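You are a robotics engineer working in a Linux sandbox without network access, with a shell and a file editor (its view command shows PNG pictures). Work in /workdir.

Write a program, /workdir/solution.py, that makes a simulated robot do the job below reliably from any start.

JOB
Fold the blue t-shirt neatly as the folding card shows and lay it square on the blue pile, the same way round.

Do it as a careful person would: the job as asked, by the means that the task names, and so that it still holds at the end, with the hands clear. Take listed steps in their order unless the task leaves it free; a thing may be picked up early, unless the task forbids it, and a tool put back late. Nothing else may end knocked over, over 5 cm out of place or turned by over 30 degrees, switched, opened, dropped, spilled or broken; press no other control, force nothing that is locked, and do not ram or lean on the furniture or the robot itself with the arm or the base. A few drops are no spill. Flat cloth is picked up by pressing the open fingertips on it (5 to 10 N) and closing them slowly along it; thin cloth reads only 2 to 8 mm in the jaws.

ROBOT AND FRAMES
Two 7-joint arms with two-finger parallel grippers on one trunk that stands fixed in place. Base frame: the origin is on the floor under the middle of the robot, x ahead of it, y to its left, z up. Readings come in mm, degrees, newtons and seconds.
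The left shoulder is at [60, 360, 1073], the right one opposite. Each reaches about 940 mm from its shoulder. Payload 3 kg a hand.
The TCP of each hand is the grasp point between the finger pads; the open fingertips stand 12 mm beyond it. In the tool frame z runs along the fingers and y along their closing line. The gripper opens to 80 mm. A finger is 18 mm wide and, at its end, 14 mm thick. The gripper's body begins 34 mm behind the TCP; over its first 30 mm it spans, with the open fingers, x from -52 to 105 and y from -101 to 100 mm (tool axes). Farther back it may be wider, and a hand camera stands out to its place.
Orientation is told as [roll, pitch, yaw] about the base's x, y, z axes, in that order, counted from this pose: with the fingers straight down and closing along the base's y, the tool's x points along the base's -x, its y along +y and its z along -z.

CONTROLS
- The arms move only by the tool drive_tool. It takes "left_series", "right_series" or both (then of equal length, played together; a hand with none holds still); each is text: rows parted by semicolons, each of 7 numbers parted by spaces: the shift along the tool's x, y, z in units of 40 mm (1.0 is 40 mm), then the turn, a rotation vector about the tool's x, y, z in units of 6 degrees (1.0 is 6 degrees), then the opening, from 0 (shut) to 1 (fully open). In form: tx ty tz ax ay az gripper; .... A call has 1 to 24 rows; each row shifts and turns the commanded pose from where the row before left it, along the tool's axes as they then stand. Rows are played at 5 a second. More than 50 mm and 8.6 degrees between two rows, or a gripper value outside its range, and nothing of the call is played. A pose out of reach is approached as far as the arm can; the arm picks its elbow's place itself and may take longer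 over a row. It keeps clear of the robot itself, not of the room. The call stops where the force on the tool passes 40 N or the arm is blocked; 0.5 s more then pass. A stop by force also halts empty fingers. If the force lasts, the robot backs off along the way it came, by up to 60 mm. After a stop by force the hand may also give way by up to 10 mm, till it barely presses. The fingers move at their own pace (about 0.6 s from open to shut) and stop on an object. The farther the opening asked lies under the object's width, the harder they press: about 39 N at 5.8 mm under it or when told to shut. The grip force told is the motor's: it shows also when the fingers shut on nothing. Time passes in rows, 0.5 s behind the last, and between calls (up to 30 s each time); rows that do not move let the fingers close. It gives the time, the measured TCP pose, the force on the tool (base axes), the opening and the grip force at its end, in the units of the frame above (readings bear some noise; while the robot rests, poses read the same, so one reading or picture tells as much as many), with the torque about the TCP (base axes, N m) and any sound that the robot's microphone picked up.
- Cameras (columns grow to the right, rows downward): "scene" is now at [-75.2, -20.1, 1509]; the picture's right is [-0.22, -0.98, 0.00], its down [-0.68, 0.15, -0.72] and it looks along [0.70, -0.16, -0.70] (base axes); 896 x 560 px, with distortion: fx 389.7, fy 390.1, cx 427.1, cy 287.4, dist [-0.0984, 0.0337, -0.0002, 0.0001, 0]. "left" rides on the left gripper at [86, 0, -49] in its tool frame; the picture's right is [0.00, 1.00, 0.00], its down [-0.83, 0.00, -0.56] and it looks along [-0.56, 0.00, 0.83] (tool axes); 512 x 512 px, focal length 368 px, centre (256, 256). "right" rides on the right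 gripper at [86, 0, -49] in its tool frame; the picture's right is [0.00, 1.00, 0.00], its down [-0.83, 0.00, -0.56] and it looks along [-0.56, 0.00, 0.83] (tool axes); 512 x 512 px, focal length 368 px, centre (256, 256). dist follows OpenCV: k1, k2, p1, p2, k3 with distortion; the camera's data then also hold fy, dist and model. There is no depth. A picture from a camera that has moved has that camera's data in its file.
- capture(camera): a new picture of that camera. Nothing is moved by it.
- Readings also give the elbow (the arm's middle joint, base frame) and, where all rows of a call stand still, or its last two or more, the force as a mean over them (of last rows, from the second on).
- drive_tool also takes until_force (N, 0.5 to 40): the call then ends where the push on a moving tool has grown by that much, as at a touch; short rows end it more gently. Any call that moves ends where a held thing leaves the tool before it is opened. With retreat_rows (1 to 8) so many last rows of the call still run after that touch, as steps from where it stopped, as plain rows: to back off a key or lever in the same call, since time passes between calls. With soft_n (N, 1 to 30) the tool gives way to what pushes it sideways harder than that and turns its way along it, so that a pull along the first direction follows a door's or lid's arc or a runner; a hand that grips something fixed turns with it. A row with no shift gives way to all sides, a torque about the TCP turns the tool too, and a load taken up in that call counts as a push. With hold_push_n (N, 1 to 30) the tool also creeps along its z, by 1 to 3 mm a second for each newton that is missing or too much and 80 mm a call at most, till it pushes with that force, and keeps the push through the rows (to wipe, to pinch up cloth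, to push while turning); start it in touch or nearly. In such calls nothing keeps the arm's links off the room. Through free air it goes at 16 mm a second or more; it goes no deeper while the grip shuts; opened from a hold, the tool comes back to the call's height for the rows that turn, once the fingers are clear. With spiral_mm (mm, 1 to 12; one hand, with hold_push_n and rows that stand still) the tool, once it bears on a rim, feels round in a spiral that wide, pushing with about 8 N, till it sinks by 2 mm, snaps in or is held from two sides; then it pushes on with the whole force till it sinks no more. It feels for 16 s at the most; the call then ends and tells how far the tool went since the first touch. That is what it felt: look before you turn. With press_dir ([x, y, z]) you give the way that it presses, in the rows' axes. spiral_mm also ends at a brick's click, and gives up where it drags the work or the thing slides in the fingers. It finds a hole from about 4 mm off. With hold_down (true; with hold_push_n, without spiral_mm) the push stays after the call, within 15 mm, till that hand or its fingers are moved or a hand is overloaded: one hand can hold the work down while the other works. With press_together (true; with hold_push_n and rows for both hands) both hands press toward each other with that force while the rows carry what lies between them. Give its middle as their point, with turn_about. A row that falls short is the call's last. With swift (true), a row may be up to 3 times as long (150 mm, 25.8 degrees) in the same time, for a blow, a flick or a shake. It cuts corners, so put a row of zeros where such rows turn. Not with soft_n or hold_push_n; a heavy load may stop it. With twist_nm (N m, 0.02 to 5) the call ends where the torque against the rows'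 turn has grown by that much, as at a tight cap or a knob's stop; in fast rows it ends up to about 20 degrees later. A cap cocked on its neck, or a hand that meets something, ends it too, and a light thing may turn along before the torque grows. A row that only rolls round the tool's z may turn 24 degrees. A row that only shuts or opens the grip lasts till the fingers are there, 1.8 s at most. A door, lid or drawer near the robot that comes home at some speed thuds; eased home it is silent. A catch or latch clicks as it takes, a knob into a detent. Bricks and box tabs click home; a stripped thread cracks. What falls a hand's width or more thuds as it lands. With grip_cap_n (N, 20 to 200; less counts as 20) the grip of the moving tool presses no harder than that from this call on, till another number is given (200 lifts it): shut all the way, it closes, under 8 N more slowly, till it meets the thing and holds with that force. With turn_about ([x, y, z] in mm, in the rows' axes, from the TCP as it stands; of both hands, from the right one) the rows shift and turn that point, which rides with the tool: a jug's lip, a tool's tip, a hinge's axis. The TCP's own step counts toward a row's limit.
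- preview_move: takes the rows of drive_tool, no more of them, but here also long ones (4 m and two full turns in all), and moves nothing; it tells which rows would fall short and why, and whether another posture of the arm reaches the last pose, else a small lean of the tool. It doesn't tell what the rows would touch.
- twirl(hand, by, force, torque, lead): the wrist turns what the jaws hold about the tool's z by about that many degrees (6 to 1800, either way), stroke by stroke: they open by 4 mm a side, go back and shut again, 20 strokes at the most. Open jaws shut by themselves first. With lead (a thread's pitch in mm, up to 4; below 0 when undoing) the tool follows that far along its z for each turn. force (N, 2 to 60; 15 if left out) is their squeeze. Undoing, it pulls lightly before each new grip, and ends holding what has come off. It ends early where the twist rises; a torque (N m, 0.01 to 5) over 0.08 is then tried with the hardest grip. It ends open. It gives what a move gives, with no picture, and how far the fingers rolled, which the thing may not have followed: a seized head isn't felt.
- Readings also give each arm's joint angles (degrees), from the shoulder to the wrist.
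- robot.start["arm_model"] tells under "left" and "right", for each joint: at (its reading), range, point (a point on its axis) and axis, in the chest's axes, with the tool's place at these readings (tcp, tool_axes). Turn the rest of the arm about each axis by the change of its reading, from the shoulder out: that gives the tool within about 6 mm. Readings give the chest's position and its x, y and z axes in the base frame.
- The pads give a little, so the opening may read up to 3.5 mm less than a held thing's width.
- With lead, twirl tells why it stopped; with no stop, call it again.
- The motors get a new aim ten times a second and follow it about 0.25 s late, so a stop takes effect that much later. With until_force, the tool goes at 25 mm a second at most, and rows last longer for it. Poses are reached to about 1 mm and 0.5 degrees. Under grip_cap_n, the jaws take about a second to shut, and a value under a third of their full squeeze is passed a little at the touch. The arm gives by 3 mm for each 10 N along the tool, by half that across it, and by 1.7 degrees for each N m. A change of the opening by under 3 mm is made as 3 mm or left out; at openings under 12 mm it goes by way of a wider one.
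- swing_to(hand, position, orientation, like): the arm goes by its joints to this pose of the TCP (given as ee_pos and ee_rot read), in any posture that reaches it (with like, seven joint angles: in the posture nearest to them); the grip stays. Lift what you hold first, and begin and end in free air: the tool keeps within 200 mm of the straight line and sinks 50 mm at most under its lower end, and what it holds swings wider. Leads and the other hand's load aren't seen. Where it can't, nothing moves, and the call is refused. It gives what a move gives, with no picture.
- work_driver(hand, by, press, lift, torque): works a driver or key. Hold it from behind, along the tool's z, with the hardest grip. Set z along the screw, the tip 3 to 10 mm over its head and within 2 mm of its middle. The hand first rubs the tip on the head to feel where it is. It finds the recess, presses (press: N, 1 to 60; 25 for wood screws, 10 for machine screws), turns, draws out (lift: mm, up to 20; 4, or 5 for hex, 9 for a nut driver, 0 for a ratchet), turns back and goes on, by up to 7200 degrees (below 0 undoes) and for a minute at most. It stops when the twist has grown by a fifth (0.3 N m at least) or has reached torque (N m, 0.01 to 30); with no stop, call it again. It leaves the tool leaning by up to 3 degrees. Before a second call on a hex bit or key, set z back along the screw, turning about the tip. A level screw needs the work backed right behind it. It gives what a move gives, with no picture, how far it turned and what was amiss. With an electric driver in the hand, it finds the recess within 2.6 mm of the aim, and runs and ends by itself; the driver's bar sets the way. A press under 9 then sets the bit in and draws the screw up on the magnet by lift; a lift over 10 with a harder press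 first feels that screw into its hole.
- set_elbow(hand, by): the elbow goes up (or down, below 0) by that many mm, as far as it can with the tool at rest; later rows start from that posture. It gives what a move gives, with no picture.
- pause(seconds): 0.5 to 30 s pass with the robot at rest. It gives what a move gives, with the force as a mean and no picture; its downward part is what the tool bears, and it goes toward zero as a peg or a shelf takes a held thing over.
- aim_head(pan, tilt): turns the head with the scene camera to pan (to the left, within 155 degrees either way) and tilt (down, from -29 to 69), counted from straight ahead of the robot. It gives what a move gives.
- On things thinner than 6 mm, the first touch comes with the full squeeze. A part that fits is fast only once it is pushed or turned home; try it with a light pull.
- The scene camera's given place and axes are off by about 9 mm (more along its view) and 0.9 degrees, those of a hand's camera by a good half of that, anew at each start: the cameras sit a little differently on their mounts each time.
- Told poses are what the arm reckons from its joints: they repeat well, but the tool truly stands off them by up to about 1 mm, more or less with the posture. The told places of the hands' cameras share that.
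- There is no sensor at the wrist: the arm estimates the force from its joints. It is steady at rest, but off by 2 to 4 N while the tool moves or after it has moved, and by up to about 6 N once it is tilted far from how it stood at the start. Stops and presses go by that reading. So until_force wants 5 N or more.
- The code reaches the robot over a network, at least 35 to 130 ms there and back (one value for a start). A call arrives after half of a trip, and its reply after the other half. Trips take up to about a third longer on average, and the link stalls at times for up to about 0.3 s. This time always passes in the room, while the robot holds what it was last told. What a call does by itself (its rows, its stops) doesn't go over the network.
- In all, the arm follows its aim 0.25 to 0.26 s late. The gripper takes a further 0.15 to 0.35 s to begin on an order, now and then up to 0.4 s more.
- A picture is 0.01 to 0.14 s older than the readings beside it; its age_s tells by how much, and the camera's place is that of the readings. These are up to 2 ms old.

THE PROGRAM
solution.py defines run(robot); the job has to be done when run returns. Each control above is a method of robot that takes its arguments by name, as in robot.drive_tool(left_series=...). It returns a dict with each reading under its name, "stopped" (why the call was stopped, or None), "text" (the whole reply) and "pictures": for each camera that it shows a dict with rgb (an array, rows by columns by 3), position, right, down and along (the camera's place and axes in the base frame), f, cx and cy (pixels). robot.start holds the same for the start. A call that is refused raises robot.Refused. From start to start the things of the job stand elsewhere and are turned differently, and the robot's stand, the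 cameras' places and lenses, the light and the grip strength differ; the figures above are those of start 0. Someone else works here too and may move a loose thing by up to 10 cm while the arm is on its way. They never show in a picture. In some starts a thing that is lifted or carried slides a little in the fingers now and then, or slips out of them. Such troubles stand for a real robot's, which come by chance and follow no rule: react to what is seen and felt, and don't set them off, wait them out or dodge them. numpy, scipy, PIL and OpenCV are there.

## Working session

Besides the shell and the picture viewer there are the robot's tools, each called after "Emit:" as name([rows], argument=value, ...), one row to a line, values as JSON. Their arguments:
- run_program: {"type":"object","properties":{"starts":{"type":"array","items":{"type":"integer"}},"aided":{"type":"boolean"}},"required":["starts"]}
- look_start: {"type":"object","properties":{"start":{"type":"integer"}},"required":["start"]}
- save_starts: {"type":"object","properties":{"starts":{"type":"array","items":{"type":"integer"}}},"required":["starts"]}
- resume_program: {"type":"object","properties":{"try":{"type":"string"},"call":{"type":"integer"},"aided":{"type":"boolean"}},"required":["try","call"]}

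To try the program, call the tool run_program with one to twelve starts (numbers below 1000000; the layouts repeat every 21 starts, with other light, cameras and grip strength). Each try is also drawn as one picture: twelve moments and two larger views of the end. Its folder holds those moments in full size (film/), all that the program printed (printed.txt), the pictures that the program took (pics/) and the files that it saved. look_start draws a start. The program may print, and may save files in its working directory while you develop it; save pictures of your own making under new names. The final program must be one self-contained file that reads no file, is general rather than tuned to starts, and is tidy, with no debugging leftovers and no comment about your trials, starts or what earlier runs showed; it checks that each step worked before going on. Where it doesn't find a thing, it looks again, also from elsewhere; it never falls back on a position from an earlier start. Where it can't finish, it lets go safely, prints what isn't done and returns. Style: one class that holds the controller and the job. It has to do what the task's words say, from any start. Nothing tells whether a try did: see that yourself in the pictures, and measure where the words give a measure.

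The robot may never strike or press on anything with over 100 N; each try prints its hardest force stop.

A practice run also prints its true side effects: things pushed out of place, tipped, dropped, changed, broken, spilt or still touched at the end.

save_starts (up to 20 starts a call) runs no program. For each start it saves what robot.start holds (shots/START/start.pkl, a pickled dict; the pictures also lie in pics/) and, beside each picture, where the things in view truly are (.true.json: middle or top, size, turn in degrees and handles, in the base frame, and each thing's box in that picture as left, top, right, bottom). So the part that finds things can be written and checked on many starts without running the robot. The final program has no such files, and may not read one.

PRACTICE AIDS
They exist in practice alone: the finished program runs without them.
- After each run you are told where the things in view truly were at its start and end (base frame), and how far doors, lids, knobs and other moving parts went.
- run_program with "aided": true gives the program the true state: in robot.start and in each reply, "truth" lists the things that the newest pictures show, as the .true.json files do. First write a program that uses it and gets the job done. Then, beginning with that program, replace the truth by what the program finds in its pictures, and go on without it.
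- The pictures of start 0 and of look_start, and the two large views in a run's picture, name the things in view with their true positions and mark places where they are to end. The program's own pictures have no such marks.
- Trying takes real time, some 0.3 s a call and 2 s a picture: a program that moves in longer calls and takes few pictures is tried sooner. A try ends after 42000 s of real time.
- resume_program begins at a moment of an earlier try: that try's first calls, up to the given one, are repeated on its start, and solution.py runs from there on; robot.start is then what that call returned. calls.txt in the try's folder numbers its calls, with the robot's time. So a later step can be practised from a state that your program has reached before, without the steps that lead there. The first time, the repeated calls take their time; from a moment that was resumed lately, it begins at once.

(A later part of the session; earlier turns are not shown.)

```bash
cd /workdir; sed -n 420,700p dev/sol.py; cat dev/hook.py dev/r10.py; cat dev/s.py dev/m.py dev/l.sh
```

```text
    def find_pile(self):
        """Look straight down on the pile and measure its top."""
        axes = self.attitude(90, 22, -90)
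        pictures = []
        for aside in (-70, 0):
            eye = self.at(self.pile[0] + (aside - 15, 0), 450)
            self.move(right=[(eye - axes @ CAMERA_IN_TOOL, axes, 1.0), ()])
            pictures.insert(0, self.look("right"))
        centre = self.at(self.pile[0], 40)
        tracks = self.track(pictures, centre)
        centre[2] = np.median(self.triangulate(pictures, tracks)[0][:, 2]) if len(tracks) > 3 else centre[2]
        self.pile_face = centre[2]
        things = self.outlines(pictures[:1], centre, (270, 220), least=50000)
        if not things:
            raise self.Failed("the pile was not found")
        self.pile = self.box(things[0], 0)

    def view_shirt(self, height, y=(170, -230)):
        """The shirt's outline at that height over the table, from both hand cameras."""
        axes = self.attitude(0, -8)
        self.move(**{h: [(self.at((self.edge + 30, v), 440) - axes @ CAMERA_IN_TOOL, axes, 1.0), ()]
                     for h, v in zip(HANDS, y)})
        for h in HANDS:
            self.relax(h)
        self.pictures = [self.look(h) for h in HANDS]
        right = self.pile[0][1] + self.pile[3] / 2 + 25
        centre = self.at((self.edge + 220, (right + 480) / 2), height)
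        things = self.outlines(self.pictures, centre, (320, (480 - right) / 2))
        if not things:
            raise self.Failed("the shirt was not found")
        return things[0]

    # ------------------------------------------------------------- the job

    def level_grip(self, hand, xy, yaw, toward, lean=0):
        """Fingertips on the table at xy, leant about their closing line as far as the reach needs."""
        axes = self.pose(hand, self.at(xy, 20), yaw, lean, toward, most=20, spare=0)[1]
        fingers = axes[:, 2]
        return self.at(xy, 9 * np.hypot(*fingers[:2])) - FINGERTIP * fingers, axes

    @staticmethod
    def profile(outline, azimuth, step=5.0):
        """Points along the near (180) or far (0) side of an outline, from right to left."""
        sign = np.cos(np.radians(azimuth))
        y = np.arange(outline[:, 1].min() + step, outline[:, 1].max() - step, step)
        return np.array([(sign * (sign * outline[abs(outline[:, 1] - v) <= 3, 0]).max(), v) for v in y])

    @staticmethod
    def line(points):
        """x at y = 0 and the slope of the line that most of the points lie on."""
        x, y = np.transpose(points)
        return least_squares(lambda k: k[0] + k[1] * y - x, np.polyfit(y, x, 1)[::-1], loss="cauchy", f_scale=3).x

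    def take_side(self):
        """Pinch the hem corner and the cuff that belong to one side of the shirt."""
        near = self.profile(self.heap, 180)
        near = near[near[:, 1] < near[-1, 1] - 110]
        notch = np.argmax(near[4:, 0] - near[:-4, 0])
        turn = -np.degrees(np.arctan(self.line(near[notch + 6:])[1]))
        rough = self.farthest(self.heap[self.heap[:, 1] > near[-1, 1]], turn + 12), near[notch] + (0, 8)
        poses = (self.camera_pose("left", self.at(rough[0] - (25, 10), 10), 230, self.attitude(-70, 12, 70)),
                 self.camera_pose("right", self.at(rough[1] + (10, -10), 10), 230, self.attitude(0, -25)))
        self.move(**{h: [pose, ()] for h, pose in zip(HANDS, poses)})
        close = [self.outlines([self.look(h)], self.at(xy, z), (45, 45), least=500)
                 for h, xy, z in zip(HANDS, rough, (15, 10))]
        if not all(close):
            raise self.Failed("the hem corner and the cuff were not found")
        corner = self.farthest(close[0][0], turn + 12)
        cuff = self.farthest(close[1][0], turn + 135)
        self.found = corner, cuff, turn, rough
        across, inward, back, opening = self.p.get("hem", (0, 9, 22, 0.38))
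        hem_xy = corner - (inward * self.heading(turn) + back * self.heading(turn + 90))[:2]
        cuff_xy = cuff + (9 * self.heading(turn) - 17 * self.heading(turn + 90))[:2]
        yaw = turn - 15
        self.pinch({"left": self.level_grip("left", hem_xy, yaw + across - 90, yaw + across - 90),
                    "right": self.level_grip("right", cuff_xy, yaw, yaw)}, 10, opening)

    def follow(self, poses, **options):
        return self.move(**{h: [pose[h] for pose in poses] for h in poses[0]}, **options)

    def side_pose(self, x, height, lean, skew=0.0, rise=0.0):
        """The cuff at that x and height, the hem corner farther out by the skew."""
        span = np.sqrt(self.p.get("span", 539) ** 2 - skew ** 2 - rise ** 2)
        y = self.hem_y - 0.2 * min(height, 540)
        return {"left": self.pose("left", self.at((x + skew, y), height - rise), -90, lean, 0, spare=10),
                "right": self.pose("right", self.at((x, y - span), height), 90, lean, 0, spare=10)}

    def spread(self):
        """Lift the shirt by its side and lay it face down, from the far side toward the robot."""
        self.hem_y = 290.0
        c = self.centre_x = max(self.edge + 165, 725)
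        rise, fling = self.p.get("rise", 0), self.p.get("fling", 0)
        first = {h: (self.aim[h][0] + 90 * UP,) for h in HANDS}
        half = {"left": self.pose("left", self.at((700, 190), 350), -80, 15),
                "right": self.pose("right", self.at((640, -250), 370), 50, 15)}
        hanging = self.side_pose(470 if fling else 640, 750 + rise / 2, 45, 0, rise)
        self.follow([first, half, hanging, hanging, hanging], step=80)
        self.note("hanging")
        if fling:
            way = [(560, 750, 45), (650, 750, 47), (735, 745, 50), (805, 735, 55), (835, 715, 60), (850, 690, 60), (880, 600, 60), (885, 520, 58)]
        else:
            way = [(700, 740, 47), (760, 725, 52), (815, 700, 57), (860, 650, 60), (890, 585, 60), (895, 520, 58)]
        way = [(x, h + rise / 2 * (h > 600), lean, 0, rise * (h - 520) / 230) for x, h, lean in way]
        way += [(850, 465, 55, 55), (c + 65, 405, 50, 112)]
        way += [(c - 335 + h, h, h / 8, 112) for h in (330, 255, 180, 110)] + [(c - 290, 60, 3, 112), (c - 338, 36, 0, 112)]
        self.follow([self.side_pose(*point) for point in way], step=140)
        self.note("spread")

    def fold_near_side(self):
        start = {h: self.aim[h][0] for h in HANDS}
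        way = {h: [] for h in HANDS}
        for angle in (40, 70, 105, 145, 180):
            c, s = np.cos(np.radians(angle)), np.sin(np.radians(angle))
            for h, radius, height, turn in (("left", self.p.get("hem_radius", 76), 50, 0), ("right", self.p.get("cuff_radius", 200), 140, 35)):
                point = self.at(start[h][:2] + (radius * (1 - c), 0), 28 + height * s)
                way[h].append((point, self.attitude(turn * angle / 180 - 90 * SIDE[h])))
        self.move(step=70, **way)
        if self.p.get("open_first"):
            self.play({h: [(*self.aim[h], 0.3)] for h in HANDS})
            self.note("opened")
        self.move(step=49, turn=8, **{h: [(self.aim[h][0] + z * UP, None, 0.3) for z in (0, 25, 70, 115)] for h in HANDS})

    def stretch(self, most):
        """Draw the hands apart until the edge between them is taut."""
        way = self.aim["left"][0] - self.aim["right"][0]
        way /= np.linalg.norm(way)
        self.move(step=4, turn=8, until_force=6, **{h: (self.aim[h][0] + SIDE[h] * way * most / 2,) for h in HANDS})
        self.note("stretched")
        return np.linalg.norm(self.measured("left")[0] - self.measured("right")[0])

    def fold_far_side(self):
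        """Lift the shirt by its folded side and lay it down over the other side."""
        outline = self.view_shirt(6, (190, -200))
        self.note("viewed")
        side = self.profile(outline, 180, 2)
        x, slope = self.line(side[30:-10])
        along = side[side[:, 0] < x + slope * side[:, 1] + 12]
        ends = {"left": along[-1, 1] - 22, "right": along[0, 1] + self.p.get("shoulder_in", 22)}
        opening = self.p.get("side_open", 0.45)
        spots = {h: (side[abs(side[:, 1] - y) < 10, 0].min() + 40 * opening - 4, y) for h, y in ends.items()}
        self.found = spots
        self.pinch({h: self.level_grip(h, spots[h], -90 * SIDE[h], 0) for h in HANDS}, 12, opening)
        span, start, y = ends["left"] - ends["right"], ends["left"], 320.0

        def both(x, height, lean, y=y, lag=0.0):
            return {h: self.pose(h, self.at((x - lag * (h == "right"), y - span * (h == "right")), height), -90 * SIDE[h], lean, 0, spare=10)
                    for h in HANDS}

        x = spots["left"][0]
        self.follow([both(x + 10, 70, 0, start), both(x + 110, 240, 15, start), both(800, 440, 40, (start + y) / 2), both(870, 530, 55)], step=70)
        self.note("peeled")
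        if self.p.get("stretch", 1):
            span = self.stretch(50) - 6
        near = self.near_x = self.edge + 16
        back, lag = self.p.get("back", 50), self.p.get("lag", 30)
        way = [(885, 520, 55), (near + 80, 370, 30), (near - back, 250, 10, y, lag), (near - back, 250, 10, y, lag)]
        self.follow([both(*point) for point in way], step=45, turn=12)
        self.note("dragged back")
        way = [(-10, 242), (65, 212), (135, 155), (195, 85), (228, 42), (243, 26)]
        self.follow([both(near + s, height, 0) for s, height in way], step=50, turn=12)
        self.note("laid")
        self.let_go({h: 0 for h in HANDS}, 30)

    def end_pose(self, xs, y, height, aloft=1.0):
        """The left hand far and the right hand near on an edge along x, each leant out of the other's way."""
        poses = {}
        for h, yaw, forward in (("left", -180, 0), ("right", 0, self.p.get("near_lean", 25))):
            lean = (forward, -SIDE[h] * aloft * np.interp(y, (100, 330), (14, 27)))
            position = self.at((xs[h], y), height)
            poses[h] = position, self.within_reach(h, position, self.attitude(yaw, np.hypot(*lean), self.azimuth(lean)), spare=5)
        return poses

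    def take_across(self, outline, ys, thickness, opening):
        """Pinch the shirt at its far and near edges; returns the x of each hand."""
        part = outline[abs(outline[:, 1] - ys["left"] - 60) < 45]
        middle = (part[:, 0].min() + part[:, 0].max()) / 2
        near, far = np.median(part[part[:, 0] < middle, 0]), np.median(part[part[:, 0] > middle, 0])
        inset = min(16, (far - near - self.p.get("spacing", 228)) / 2)
        xs = {"left": far - inset, "right": max(near + inset, self.edge + 10)}
        self.found = near, far, xs, ys
        lean = self.p.get("near_lean", 25)
        grips = {"left": self.level_grip("left", (xs["left"], ys["left"]), -180, 0),
                 "right": self.level_grip("right", (xs["right"], ys["right"]), 0, 0, lean)}
        self.move(left=[(self.at((xs["left"] - 60, ys["left"] + 120), 260), self.attitude(-90), opening), (grips["left"][0] + 80 * UP, grips["left"][1])],
                  right=[(self.at((xs["right"], ys["right"] - 300), 260), None, opening), (grips["right"][0] + (0, -240, 90), grips["right"][1])])
        self.move(step=49, right=(grips["right"][0] + 70 * UP,))
        self.pinch(grips, thickness, opening, 49)
        return {h: grips[h][0][0] for h in HANDS}

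    def fold_hem(self):
        """Lift the shirt across its middle, so that the hem comes to the collar, and lay it face down."""
        outline = self.view_shirt(10, (230, -150))
        self.note("viewed")
        y = outline[:, 1].min() + self.p.get("length", 368)
        xs = self.take_across(outline, {h: y for h in HANDS}, 14, self.p.get("mid_open", 0.7))
        way = ((y, 65, 0.4), (y, 200, 1), (y + 30, 300, 1), (y + 120, 370, 1), (350, 385, 1), (365, 395, 1), (365, 395, 1))
        self.follow([self.end_pose(xs, *point) for point in way], step=50)
        self.note("lifted")
        way = ((358, 385, 1), (335, 350, 1), (295, 305, 1), (190, 200, 1), (105, 105, 0.8), (62, 55, 0.3), (40, 36, 0))
        self.follow([self.end_pose(xs, *point) for point in way], step=50)
        self.note("laid")
        self.let_go({h: -90 for h in HANDS}, 30)

    def slide_pile(self, start, goal, top, force):
        """Press on the pile's top and slide it from one place to another."""
        spot = start + (0, self.p.get("press_aside", 0))
        top += FINGERTIP - self.table
        self.move(right=[(self.at(spot, top + 70), self.attitude(45), 1.0), (self.at(spot, top + 20),)])
        self.move(right=(self.at(spot, top - 25),), step=5, turn=8, until_force=6)
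        felt = self.measured("right")[0][2] - FINGERTIP
        self.play({"right": [(*self.aim["right"], 1.0)] * 2}, hold_push_n=force)
        self.note("pressed")
        self.move(right=[(self.aim["right"][0] + (*(goal - start) * t, 0),) for t in (0.025, 1)], step=35, turn=8, hold_push_n=force)
        self.note("dragged")
        self.move(right=(self.aim["right"][0] + 100 * UP,))
        return felt

    def clear_left(self):
        self.move(step=80, left=(self.aim["left"][0] + (-20, 160, 90),), right=(self.aim["right"][0] + (0, -160, 90),))
        self.move(left=((500, 450, 1100), self.attitude(-80)), right=(self.aim["right"][0] + (60, -120, 60), self.attitude(45)))
        self.relax("right")

    def fetch_pile(self):
        """Slide the pile to where both hands reach over it."""
        self.clear_left()
        self.find_pile()
        self.home = self.pile
        goal = np.array([max(self.edge + 70, 595), self.p.get("pile_y", -255)])
        self.pile_top = self.slide_pile(self.pile[0], goal, self.pile_face, 14)
        self.pile = goal, *self.pile[1:]
        self.find_pile()
        self.found = self.home, self.pile

    def lay_on_pile(self):
        outline = self.view_shirt(14, (290, 0))
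        self.note("viewed")
        length, opening = np.ptp(outline[:, 1]), self.p.get("fold_open", 0.7)
        end = outline[outline[:, 1] < outline[:, 1].min() + 60]
        corners = {"left": end[:, 0].max() - 16, "right": end[:, 0].min() + 16}
        ys = {h: outline[abs(outline[:, 0] - x) < 9, 1].min() + 40 * opening - 4 for h, x in corners.items()}
        xs, y = self.take_across(outline, ys, 20, opening), np.mean(list(ys.values()))
        self.follow([self.end_pose(xs, *point) for point in ((y, 70, 0.4), (y + 30, 200, 1), (y + 50, 310, 1), (y + 50, 380, 1))], step=45)
        self.note("lifted")
        centre, turn = self.pile[:2]
        along, half = self.heading(turn), (xs["left"] - xs["right"]) / 2
        centre = np.array([*centre, self.pile_top])

        def both(middle, swung, forward, inward):
            yaw = (turn + 90) * swung
            leans = {"left": (forward * swung ** 2, -inward), "right": (forward, inward)}
            return {h: self.pose(h, middle + SIDE[h] * half * self.heading(yaw), yaw - 180 * (h == "left"), np.hypot(*lean), self.azimuth(lean))
                    for h, lean in leans.items()}

        start = self.at((xs["right"] + half, y + 50), 380)
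        over = centre + 400 * UP
        way = [both(start + (over - start) * (t, t, z), swung, 24, inward)
               for t, z, swung, inward in ((0, 0.2, 0.25, 14), (0.1, 0.7, 0.5, 14), (0.3, 1, 0.75, 14), (0.6, 1, 1, 12), (1, 1, 1, 10))]
        self.follow(way, step=45, turn=12)
        self.note("carried")
        end = 38 - length / 2
        way = [(s, 385 + (200 - s) / 14, 24 + s / 12) for s in range(40, 201, 40)] + [(192, 360, 40)]
        way += [(172 + (end + 50 - 172) * t, 325 - 245 * t, 40 - 32 * t) for t in np.linspace(0, 1, 7)] + [(end + 18, 48, 4), (end, 34, 0)]
        self.follow([both(centre + s * along + z * UP, 1, lean, z / 40) for s, z, lean in way], step=140)
        self.note("laid")
        self.let_go({h: turn + 180 for h in HANDS}, 30)

    def return_pile(self):
        """Slide the pile back to where it was found."""
        self.move(left=((500, 450, 1100), self.attitude(-80)), right=(self.aim["right"][0] + (120, 0, 120), self.attitude(45)))
        self.relax("right")
        self.find_pile()
        self.slide_pile(self.pile[0], self.home[0], self.pile_top + 22, self.p.get("press", 20))
        self.pile = self.home


import os, time, pickle, traceback
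RUN = os.getcwd()
START = int(RUN.split('start')[-1].split('_')[0]) if 'start' in RUN else 0
class Spy:
    def __init__(s, robot): s.r = robot; s.start = robot.start; s.Refused = robot.Refused; s.n = 0; s.truth = robot.start.get('truth')
    def __getattr__(s, name):
        def f(**kw):
            out = getattr(s.r, name)(**kw); s.n += 1
            if out.get('truth'): s.truth = out['truth']
            return out
        return f
class Dev(ShirtFolder):
    shots = ('hanging', 'spread', 'peeled', 'dragged back', 'lifted', 'carried', 'laid')
    def log(s, text): open('log.txt', 'a').write(text+'\n')
    def note(s, tag):
        if tag in s.shots: s.tag = tag; s.look('scene')
        if tag in ('carried', 'touched down', 'laid') and s.p.get('watch'): s.tag = tag; s.look('left')
        if tag == 'pinched':
            for h in HANDS:
                if s.opening[h] == 0: s.tag = tag; s.look(h)
        l = s.state; t = [t for t in (s.robot.truth or []) if t.get('name') == 'blue t-shirt']
        i = lambda v: str(np.round(v).astype(int).tolist()).replace(' ', '')
        x = '%d %s t%.1f L%s w%.1f R%s w%.1f' % (s.robot.n, tag, l['time'], i(l['left_ee_pos']), l['left_grip_width'], i(l['right_ee_pos']), l['right_grip_width'])
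        if s.p.get('joints'): x += ' J%s%s' % (i(l['left_joint angles']), i(l['right_joint angles']))
        if tag in ('hanging', 'peeled', 'stretched', 'lifted'): x += ' F%s%s' % (i(l['left_force']), i(l['right_force']))
        if tag in ('pressed', 'pinched'): x += ' F%.0f,%.0f' % (l['left_force'][2], l['right_force'][2])
        elif t and tag != 'over': x += ' own%s neck%s o%.2f top%d' % (i(t[0]['own_corners']), i(t[0]['neck']), t[0]['lies_open'], t[0]['top_z'])
        if tag in ('dragged', 'pushed', '== fetch_pile', '== return_pile', '== final', '== find_pile', '== lay_on_pile'):
            x += ' F%s ' % i(l['right_force']) + ' '.join('%s%s/%s' % (t['name'][:12], i(t.get('centre', t.get('top', t.get('middle', 0)))), t.get('turn')) for t in (s.robot.truth or []) if t.get('name') != 'blue t-shirt')
        s.log(x+' @'+time.strftime('%H:%M'))
        s.save()
    def save(s):
        pickle.dump({k: v for k, v in s.__dict__.items() if k not in ('robot', 'state', 'pictures', 'overview')}, open('state%03d.pkl' % s.robot.n, 'wb'))
    def play(s, rows, **o):
        ok = super().play(rows, **o)
        if not ok and 'until_force' not in o and 'hold_push_n' not in o:
            s.log('   SHORT call %d %s %s' % (s.robot.n, {h: (np.round(r[-1][0]).tolist(), np.round(s.measured(h)[0]).tolist()) for h, r in rows.items()}, ' | '.join(l for l in s.state['text'].split('\n') if 'row' in l or 'short' in l)[:300]))
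        return ok
    def look(s, camera):
        p = super().look(camera); os.makedirs('v', exist_ok=True)
        name = 'v/%03d_%s_%s' % (s.robot.n, getattr(s, 'tag', 'x').replace(' ', ''), camera); s.tag = getattr(s, 'stage', 'x')
        cv2.imwrite(name+'.jpg', p['rgb'][..., ::-1], [cv2.IMWRITE_JPEG_QUALITY, 96])
        pickle.dump({k: (np.packbits(v) if k == 'free' else v) for k, v in p.items() if k != 'rgb'}, open(name+'.cam', 'wb'))
        return p
    def stages(s, *names):
        try:
            for n in names:
                s.tag = s.stage = n.replace('_', ''); s.found = None; getattr(s, n)(); s.note('== '+n)
                if s.found is not None: s.log('   found '+repr(s.found).replace('array', '').replace('np.float64', '').replace('\n', ''))
        except Exception:
            s.log(traceback.format_exc())
        if 'find_pile' in names:
            s.log('pile %s top %s edge %s table %s mount %s' % tuple(getattr(s, k, None) for k in ('pile', 'pile_top', 'edge', 'table', 'mount')))
    def final(s):
        for lean, z in ((22, 480), (-20, 200)):
            axes = s.attitude(90, lean, -90) if lean > 0 else s.attitude(90, 20, 90) 
            eye = s.at(s.pile[0] + (-30, 0), z) if lean > 0 else s.at(s.pile[0] + (-60, -330), z)
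            if lean < 0: axes = s.attitude(0, 25, 0); eye = s.at(s.pile[0] + (-380, 0), 200)
            s.move(right=[(eye - axes @ CAMERA_IN_TOOL, axes, 1.0), ()]); s.look('right')
    def watch(s):
        s.p['watch'] = dict(left=[((620, 400, 1080), s.attitude(-45, 20, -60)), ((720, 120, 1020), s.attitude(-90, 45, -90))])
    def restore(s, run, n):
        s.__dict__.update(pickle.load(open('/workdir/runs/%s/state%03d.pkl' % (run, n), 'rb'))); s.robot.n = n
np.set_printoptions(precision=1, suppress=True, legacy='1.25')
def run(robot):
    s = Dev(Spy(robot)); k=START%12; s.p['joints']=1
    s.p.update(fling=int(k%3==2), rise=[0,-60][k%2], span=[539,550][(k//2)%2], open_first=k//6,
               back=[50,30,70][(k//2)%3], lag=[30,0][(k//3)%2], stretch=int(k%4!=3), mid_open=[.6,.8][(k//3)%2], near_lean=[20,27][k%2],
               fold_open=[.6,.8][(k//2)%2], press=[14,20,26][k%3])
    s.log(str(s.p))
    s.stages('survey','calibrate','find_front_edge','feel_table','find_pile','take_side','spread','fold_near_side','fold_far_side','fold_hem','fetch_pile','lay_on_pile','return_pile','final')
"""s.py runglob pattern[,pattern] [cols] [H] [x0,x1,y0,y1,z]: sheet of my saved pictures (v/*.jpg)"""
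import sys; sys.path.insert(0,'/workdir/dev')
from tl import *
def loadv(f):
    p=pickle.load(open(f[:-4]+'.cam','rb')); p['rgb']=cv2.imread(f[:-4]+'.jpg')[...,::-1].copy()
    h,w=p['rgb'].shape[:2]; p['free']=np.unpackbits(p['free'])[:h*w].reshape(h,w); return p
def runs(a):
    return sorted(sum([glob.glob('/workdir/runs/'+b+'*' if '_' not in b else '/workdir/runs/'+b) for b in a.split(',')],[]),key=lambda d:(d.split('/')[-1][:3],int(d.split('start')[-1].split('_')[0])))
def mosaic(ps,box,H):
    res=(box[1]-box[0])/H; xs=np.arange(box[1],box[0],-res); ys=np.arange(box[3],box[2],-res)
    X,Y=np.meshgrid(xs,ys,indexing='ij'); P=np.stack([X,Y,np.full_like(X,box[4])],-1)
    best=np.zeros(X.shape); out=np.zeros(X.shape+(3,),np.uint8)
    for p in ps:
        uv=project(p,P).astype(np.float32); r=p['position']-P; st=r[...,2]/np.linalg.norm(r,axis=-1)*cv2.remap(p['free'],uv,None,cv2.INTER_NEAREST)
        im=top(p,*box,res=res); im=cv2.convertScaleAbs(im,alpha=150/np.percentile(p['rgb'],80)); out[st>best]=im[st>best]; best=np.maximum(best,st)
    return out
if __name__=='__main__':
    a=sys.argv[1:]+[None]*5; H=int(a[3] or 300); ims=[]
    for d in runs(a[0]):
        for pat in a[1].split(','):
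            join='+' in pat; pat=pat.replace('+',''); idx=None
            if '@' in pat: pat,idx=pat.split('@')
            fs=sorted(glob.glob(d+'/v/*'+pat+'*.jpg'))
            groups=[fs[i:i+2] for i in range(0,len(fs),2)] if join else [[f] for f in fs]
            if idx is not None: groups=groups[int(idx):][:1]
            if not groups: ims.append(np.zeros((9,9,3),np.uint8))
            for g in groups:
                f=g[0]
                if a[4]: im=mosaic([loadv(f) for f in g],[float(v) for v in a[4].split(',')],H)
                else:
                    im=cv2.imread(f); c=[int(v) for v in os.environ.get('C','30,480,150,780').split(',')]
                    im=im[c[0]:c[1],c[2]:c[3]] if 'scene' in f else im[::-1,::-1]
                    im=cv2.convertScaleAbs(cv2.resize(im,None,fx=H/im.shape[0],fy=H/im.shape[0],interpolation=cv2.INTER_AREA),alpha=1.2)
                cv2.putText(im,d.split('start')[-1]+' '+os.path.basename(f)[:-4],(3,H-6),0,.45,(0,255,255),1); ims.append(im)
    sheet(ims,min(int(a[2] or 4),len(ims)),'/workdir/pics/'+os.environ.get('O','a')+'.jpg')
"""m.py batch pattern@i z : near/far edges of the outline at several y"""
import sys; sys.path.insert(0,'/workdir/dev')
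from s import *
from sol import *
import re
F=ShirtFolder.__new__(ShirtFolder); F.table=740
def outline(d,pat,idx,z,ymin=-440):
    fs=sorted(glob.glob(d+'/v/*'+pat+'*.jpg'))[2*idx:2*idx+2]
    if len(fs)<2: return None
    o=F.outlines([loadv(f) for f in fs],np.array([780,(ymin+480)/2,740.+z]),(320,(480-ymin)/2))
    return o[0] if o else None
if __name__=='__main__':
    pat,idx=(sys.argv[2]+'@0').split('@')[:2]
    for d in runs(sys.argv[1]):
        o=outline(d,pat,int(idx),float(sys.argv[3]),float(sys.argv[5]) if len(sys.argv)>5 else -440)
        if o is None: continue
        L=open(d+'/log.txt').read(); p=eval(L.split('\n')[0]); edge=float(re.search(r'edge ([\d.]+)',L)[1])
        y0,y1=o[:,1].min(),o[:,1].max(); t=''
        for f in (.04,.25,.5,.75,.9):
            y=y1+(y0-y1)*f; x=o[abs(o[:,1]-y)<3,0]; t+=' %3.0f..%3.0f(%3.0f)'%(x.min()-edge,x.max()-edge,np.ptp(x))
        c=o[o[:,1]<y0+12,0]
        print(d.split('start')[-1].rjust(3),' '.join(str(p.get(k)) for k in sys.argv[4].split(',')),'y %.0f..%.0f(%.0f)'%(y0,y1,y1-y0),t,'tips %.0f %.0f'%(c.min()-edge,c.max()-edge))
#!/bin/bash
# l.sh runglob regex : filtered logs
for d in $(ls -d runs/$1* | sort -V); do echo "-- ${d#runs/}"; grep -E "$2" $d/log.txt | sed -e "${3:-s/ own\[.*//}" | cut -c1-${W:-250}; done
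```

```bash
cd /workdir; cat dev/r8.py dev/r9.py dev/r7.py; cat dev/chain.py dev/c5.py; ls runs | tail -40; du -sh runs
```

```text
def run(robot):
    s = Dev(Spy(robot)); s.shots=(); s.p['joints']=1; k=START%12
    s.p.update(near_lean=[20,25,30][k%3], fling=k%2, rise=[0,-60][(k//2)%2])
    s.log(str(s.p))
    def poly(P):
        P=np.array(P,float); return np.concatenate([np.linspace(a,b,int(np.linalg.norm(b-a))) for a,b in zip(P,np.roll(P,-1,0))])
    def view(height,y=(170,-230)):
        axes = s.attitude(0, -8)
        s.move(**{h: [(s.at((s.edge + 30, v), 440-D) - axes @ CAMERA_IN_TOOL, axes, 1.0), ()] for h, v in zip(HANDS, y)})
        for h in HANDS: s.relax(h)
        n=s.centre_x-134; W=[262,275,290][(k//3)%3]
        if s.stage=='foldfarside': return poly([(n,305),(n+368,305),(n+385,-120),(n+365,-275),(n+215,-355),(n,-330)])
        n=s.edge+16
        if s.stage=='foldhem': return poly([(n,342),(n+W,342),(n+W,-315),(n,-315)])
        return poly([(n,365),(n+W,365),(n+W,0),(n,0)])
    def nopinch(grips,thickness,opening,step=120):
        s.move(step=step,**{h: [(p + 45 * UP, axes, opening), (p + 6 * UP,)] for h, (p, axes) in grips.items()}); s.note('pinch')
    s.pinch=nopinch; s.save=lambda:0; s.view_shirt=view; D=60
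    s.stages('survey','calibrate','find_front_edge','find_pile')
    t=s.table
    def lifted(grips,*a):
        s.table=t+D; s.pinch=nopinch; nopinch({h:(p+D*UP,a_) for h,(p,a_) in grips.items()},*a)
    s.pinch=lifted
    s.stages('take_side')
    s.p['stretch']=0
    s.stages('spread','fold_near_side','fold_far_side','fold_hem','clear_left')
    s.find_pile()
    keep=s.pile; s.pile=(np.array([max(s.edge+70,595),-255.]),*s.pile[1:]); s.pile_top=779+25
    s.stages('lay_on_pile')
    s.move(left=((500, 450, 1100), s.attitude(-80)), right=(s.aim["right"][0] + (120, 0, 120), s.attitude(45))); s.note('end')
def run(robot):
    s = Dev(Spy(robot)); s.shots=(); s.p['joints']=1; k=START%6; s.save=lambda:0
    s.p.update(near_lean=25, apart=dict(left=[25,35,45][k%3],right=[14,32][k//3]))
    s.log(str(s.p)); s.park()
    for far in (850,835):
        xs=dict(left=far,right=590)
        s.move(left=((600,300,1100),s.attitude(-90)),right=((590,-300,1100),s.attitude(0)))
        for h in HANDS: s.relax(h)
        y=55
        s.move(left=s.end_pose(xs,y,90)['left']); s.move(right=[((590,-200,840),s.attitude(0,25)),s.end_pose(xs,y,90)['right']],step=49)
        way = ((y, 95, 0.4), (y, 200, 1), (y + 30, 300, 1), (y + 120, 370, 1), (350, 385, 1), (365, 395, 1), (385, 395, 1))
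        s.follow([s.end_pose(xs, *point) for point in way], step=50); s.note('lifted')
        way = ((358, 385, 1), (335, 350, 1), (295, 305, 1), (190, 200, 1), (105, 105, 0.8), (62, 85, 0.3))
        s.follow([s.end_pose(xs, *point) for point in way], step=50); s.note('laid')
        s.move(step=80, left=(s.aim["left"][0] + (-20, 160, 150),), right=(s.aim["right"][0] + (0, -160, 150),))
def run(robot):
    s = Dev(Spy(robot)); s.shots=(); s.save=lambda:0
    s.stages('survey'); s.table=740.0; s.find_pile()
    i = lambda v: str(np.round(v,1).tolist()).replace(' ', '')
    def tell(tag):
        l=s.state; s.log('%s R%s rot%s F%s M%s %s | %s' % (tag,i(l['right_ee_pos']),i(l['right_ee_rot']),i(l['right_force']),i(l['right_moment']),' '.join(i(t.get('centre',t.get('top',t.get('middle',0)))) for t in s.robot.truth if 'folded' in t['name']), (l['stopped'] or '')[:60]))
    s.log(str([t for t in s.robot.truth if 'folded' in t['name']]))
    s.move(left=[(s.at((640,300),160),s.attitude(0)),(s.at((640,300),40),)]); s.move(left=(s.at((640,300),-15),),step=5,turn=8,until_force=6); s.table=s.measured('left')[0][2]-12; s.move(left=((500,450,1100),)); s.log('table %.1f'%s.table)
    y0=s.heap[:,1].min()-235
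    V={3:[(32,7.5,30,1,'go'),(32,7.5,30,1,'all'),(32,7.5,12,1,'all')],7:[(32,7.5,30,1,'all'),(32,7.5,30,1,'go'),(10,5,30,1,'all')],17:[(32,7.5,30,0,'all'),(42,8,30,1,'all'),(32,7.5,12,1,'all')],
       5:[(10,5,30,1,'all'),(32,7.5,12,1,'go'),(32,5,30,1,'all')],11:[(32,7.5,12,1,'all'),(32,7.5,30,0,'all'),(20,5,30,1,'all')],1:[(42,8,30,1,'all'),(32,5,30,1,'go'),(32,7.5,30,.5,'all')]}[START]
    for lean,tip,step,op,mode in V:
        s.log('--- %s'%((lean,tip,step,op,mode),))
        start,goal=s.pile[0],np.array([720.,y0]); top=39+12
        s.move(right=[(s.at(start,top+70),s.attitude(45),1.0),(s.at(start,top+20),)]); s.move(right=(s.at(start,top-15),),step=5,turn=8,until_force=6)
        s.play({'right':[(*s.aim['right'],1.0)]*2},hold_push_n=14)
        s.move(right=[(s.aim['right'][0]+(*(goal-start)*t,0),) for t in (.05,1)],step=35,turn=8,hold_push_n=14); tell('dragged')
        s.move(right=(s.aim['right'][0]+100*UP,)); s.pile=goal,*s.pile[1:]; s.find_pile(); s.relax('right')
        centre,turn,_,width=s.pile; inward=-s.heading(turn+90); axes=s.attitude(turn+90,lean,turn-90)
        tips=s.at(centre,tip)-(width/2+6)*inward-12*axes[:,2]
        s.move(right=[(tips-30*inward+130*UP,axes,op),(tips-30*inward+25*UP,)]); s.move(right=[(tips-22*inward+3*UP,),(tips-12*inward,)],step=30,turn=8); tell('beside')
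        for d in ([240] if mode=='all' else [10,40,70,100,130,160,190,220,240]):
            ok=s.move(right=(tips+d*inward,),step=step,turn=8); tell('d%d'%d)
            if not ok: break
        s.tag='push'; s.look('right')
        p=s.measured('right')[0]; s.move(right=[(p-30*inward+5*UP,),(p-40*inward+150*UP,)])
        s.pile=(p+inward*(width/2+15))[:2],*s.pile[1:]; s.find_pile(); s.log(str(s.pile))
import numpy as np, cv2
def sim(paths, L, N=31, drag=0.6, mu=0.6, bend=18., swing=None, T=None, snap=0.2):
    """paths: list of arrays (t,x,z) of the hand; L lengths. returns snapshots [time,batch,N,2]"""
    B=len(paths); L=np.broadcast_to(L,(B,)).astype(float); seg=(L/(N-1))[:,None]
    T=T or max(p[-1,0] for p in paths)+.6; dt=4e-4; ts=np.arange(0,T,dt)
    k=np.ones(int(.12/dt)); k/=k.sum()
    H=np.array([[np.convolve(np.r_[np.full(len(k)-1,p[0,c]),np.interp(ts,p[:,0],p[:,c])],k,'valid') for c in (1,2)] for p in paths]).transpose(2,0,1)
    s=np.arange(N)[None]*seg; P=np.stack([H[0,:,:1]+(0 if swing is None else np.array(swing)[:,None]*(s/L[:,None])**1.5)+0*s,H[0,:,1:]-s],-1); V=np.zeros_like(P)
    EI=9810*bend**3; out=[]
    for i,t in enumerate(ts):
        c=P[:,2:]-2*P[:,1:-1]+P[:,:-2]; F=np.zeros_like(P); F[:,2:]-=c; F[:,1:-1]+=2*c; F[:,:-2]-=c
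        V+=dt*(F*EI/seg[...,None]**4+[0,-9810]-drag*V*(1+np.linalg.norm(V,axis=-1,keepdims=True)/500))
        Q=P+dt*V; Q[:,0]=H[i]
        for it in range(2):
            for a in (0,1):
                A,Bq=Q[:,a:-1:2],Q[:,a+1::2]; d=Bq-A; n=np.linalg.norm(d,axis=-1); e=d*((n-seg)/n/2)[...,None]; A+=e; Bq-=e
                Q[:,0]=H[i]
        pen=np.maximum(-Q[...,1],0); dx=Q[...,0]-P[...,0]; Q[...,0]-=np.clip(dx,-mu*pen,mu*pen); Q[...,1]+=pen
        V=(Q-P)/dt; P=Q
        if i%int(snap/dt)==0: out.append(P.copy())
    out.append(P); return np.array(out)
def draw(S,name,cols=4,x0=300,x1=1150,z1=800,sc=.45,labels=None):
    ims=[]
    for b in range(S.shape[1]):
        im=np.full((int(z1*sc)+15,int((x1-x0)*sc),3),255,np.uint8)
        for x in range(x0,x1,100): cv2.line(im,(int((x-x0)*sc),0),(int((x-x0)*sc),999),(225,)*3); cv2.putText(im,str(x),(int((x-x0)*sc),10),0,.3,(0,0,0))
        for i,P in enumerate(S[:,b]):
            f=i/len(S); cv2.polylines(im,[np.c_[(P[:,0]-x0)*sc,(z1-P[:,1])*sc].astype(np.int32)],False,(int(255*(1-f)),90,int(255*f)),1,cv2.LINE_AA)
        if labels: cv2.putText(im,labels[b],(3,28),0,.4,(0,0,0))
        ims.append(im)
    while len(ims)%cols: ims.append(ims[0]*0)
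    cv2.imwrite(name,np.vstack([np.hstack(ims[i:i+cols]) for i in range(0,len(ims),cols)]))
import sys; sys.path.insert(0,'dev')
from chain import *
def path(rows): return np.array([(0.2*i,*r) for i,r in enumerate(rows)],float)
c=725; P=[]; lab=[]
def tail(x,h,n):
    return [(x+(c-325-x)*t, h+(60-h)*t) for t in np.linspace(0,1,n+1)[1:]]
for x0,v in ((440,125),(560,85)):
  for drop in (((835,725),(850,660),(820,540),(760,430)),((835,725),(845,700),(830,590),(780,470)),((830,730),(820,700),(790,590),(740,470)),((835,725),(865,640),(870,520),(800,430))):
    rows=[(x0,755),(x0+v,755),(x0+2*v,750),(x0+3*v,735),*drop]; rows+=tail(*rows[-1],5); P.append(path(rows)); lab.append('v%d %s'%(v,drop[1]))
S=sim(P,700,N=25); draw(S,'pics/a.jpg',labels=lab,x1=1250)
print([(int(s[:,0].max()),int(s[-1,0])) for s in S[-1]])
P=[];Ls=[];lab=[]
xn=575
def seg(a,b,step): n=int(np.ceil(np.hypot(b[0]-a[0],b[1]-a[1])/step)); return [tuple(np.add(a,np.subtract(b,a)*t)) for t in np.arange(1,n+1)/n]
for turn,hh,x1 in ((-45,270,655),(-70,270,655),(-70,250,640),(-90,240,620)):
  for L in (368,500):
    rows=[(890,520)]*2+seg((890,520),(x1,370),45)+seg((x1,370),(xn+turn,hh),35)+[(xn+turn,hh)]
    way=[(xn-10,hh-5),(xn+70,235),(xn+150,170),(xn+215,95),(xn+255,45),(xn+272,16)]
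    for w in way: rows+=seg(rows[-1],w,48)
    P.append(path(rows)); Ls.append(L); lab.append('%d %d L%d'%(turn,hh,L))
S=sim(P,Ls,N=41,bend=18); draw(S,'pics/b.jpg',labels=lab,x0=450,x1=950,z1=560,sc=.8)
print([(int(s[:,0].min()),int(s[0,0]),int(s[-1,0])) for s in S[-1]])
a=cv2.imread('pics/a.jpg');b=cv2.imread('pics/b.jpg');w=max(a.shape[1],b.shape[1])
cv2.imwrite('pics/a.jpg',np.vstack([np.pad(i,((0,0),(0,w-i.shape[1]),(0,0))) for i in (a,b)]))
020_start4
020_start5
020_start6
020_start7
020_start8
020_start9
021_start1
021_start11
021_start17
021_start3
021_start5
021_start7
022_start0
022_start1
022_start2
022_start3
022_start4
022_start5
023_start6
023_start7
023_start8
023_start9
024_start0
024_start1
024_start2
024_start3
024_start4
024_start5
025_start0
025_start1
025_start10
025_start11
025_start2
025_start3
025_start4
025_start5
025_start6
025_start7
025_start8
025_start9
912M	runs
```

```bash
cd /workdir; python dev/s.py 025 'foldhem+@0' 4 300 440,1000,-480,420,748; O=b python dev/s.py 025 'layonpile+@0' 6 300 440,1000,-120,480,752; O=c python dev/s.py 025 'final_right@0' 6 280; ls runs/025_start1 runs/025_start1/v
```

```text
runs/025_start1:
calls.txt
film
film.png
log.txt
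pics
printed.txt
solution.py
state002.pkl
state017.pkl
state020.pkl
state023.pkl
state027.pkl
state031.pkl
state032.pkl
state035.pkl
state037.pkl
state039.pkl
state041.pkl
state045.pkl
state046.pkl
state047.pkl
state050.pkl
state052.pkl
state053.pkl
state055.pkl
state057.pkl
state058.pkl
state061.pkl
state064.pkl
state065.pkl
state068.pkl
state070.pkl
state072.pkl
state073.pkl
state083.pkl
state084.pkl
state089.pkl
state093.pkl
state096.pkl
state097.pkl
state100.pkl
state102.pkl
state104.pkl
state106.pkl
state107.pkl
state115.pkl
state116.pkl
state117.pkl
state121.pkl
v

runs/025_start1/v:
002_survey_scene.cam
002_survey_scene.jpg
004_calibrate_left.cam
004_calibrate_left.jpg
005_calibrate_right.cam
005_calibrate_right.jpg
007_calibrate_left.cam
007_calibrate_left.jpg
008_calibrate_right.cam
008_calibrate_right.jpg
010_calibrate_left.cam
010_calibrate_left.jpg
011_calibrate_right.cam
011_calibrate_right.jpg
013_calibrate_left.cam
013_calibrate_left.jpg
014_calibrate_right.cam
014_calibrate_right.jpg
016_calibrate_left.cam
016_calibrate_left.jpg
017_calibrate_right.cam
017_calibrate_right.jpg
019_findfrontedge_left.cam
019_findfrontedge_left.jpg
020_findfrontedge_right.cam
020_findfrontedge_right.jpg
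025_findpile_right.cam
025_findpile_right.jpg
027_findpile_right.cam
027_findpile_right.jpg
029_takeside_left.cam
029_takeside_left.jpg
030_takeside_right.cam
030_takeside_right.jpg
034_pinched_left.cam
034_pinched_left.jpg
035_pinched_right.cam
035_pinched_right.jpg
037_hanging_scene.cam
037_hanging_scene.jpg
039_spread_scene.cam
039_spread_scene.jpg
044_foldfarside_left.cam
044_foldfarside_left.jpg
045_foldfarside_right.cam
045_foldfarside_right.jpg
049_pinched_left.cam
049_pinched_left.jpg
050_pinched_right.cam
050_pinched_right.jpg
052_peeled_scene.cam
052_peeled_scene.jpg
055_draggedback_scene.cam
055_draggedback_scene.jpg
057_laid_scene.cam
057_laid_scene.jpg
060_foldhem_left.cam
060_foldhem_left.jpg
061_foldhem_right.cam
061_foldhem_right.jpg
067_pinched_left.cam
067_pinched_left.jpg
068_pinched_right.cam
068_pinched_right.jpg
070_lifted_scene.cam
070_lifted_scene.jpg
072_laid_scene.cam
072_laid_scene.jpg
078_fetchpile_right.cam
078_fetchpile_right.jpg
080_fetchpile_right.cam
080_fetchpile_right.jpg
087_fetchpile_right.cam
087_fetchpile_right.jpg
089_fetchpile_right.cam
089_fetchpile_right.jpg
092_layonpile_left.cam
092_layonpile_left.jpg
093_layonpile_right.cam
093_layonpile_right.jpg
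099_pinched_left.cam
099_pinched_left.jpg
100_pinched_right.cam
100_pinched_right.jpg
102_lifted_scene.cam
102_lifted_scene.jpg
104_carried_scene.cam
104_carried_scene.jpg
106_laid_scene.cam
106_laid_scene.jpg
110_returnpile_right.cam
110_returnpile_right.jpg
112_returnpile_right.cam
112_returnpile_right.jpg
119_final_right.cam
119_final_right.jpg
121_final_right.cam
121_final_right.jpg
```

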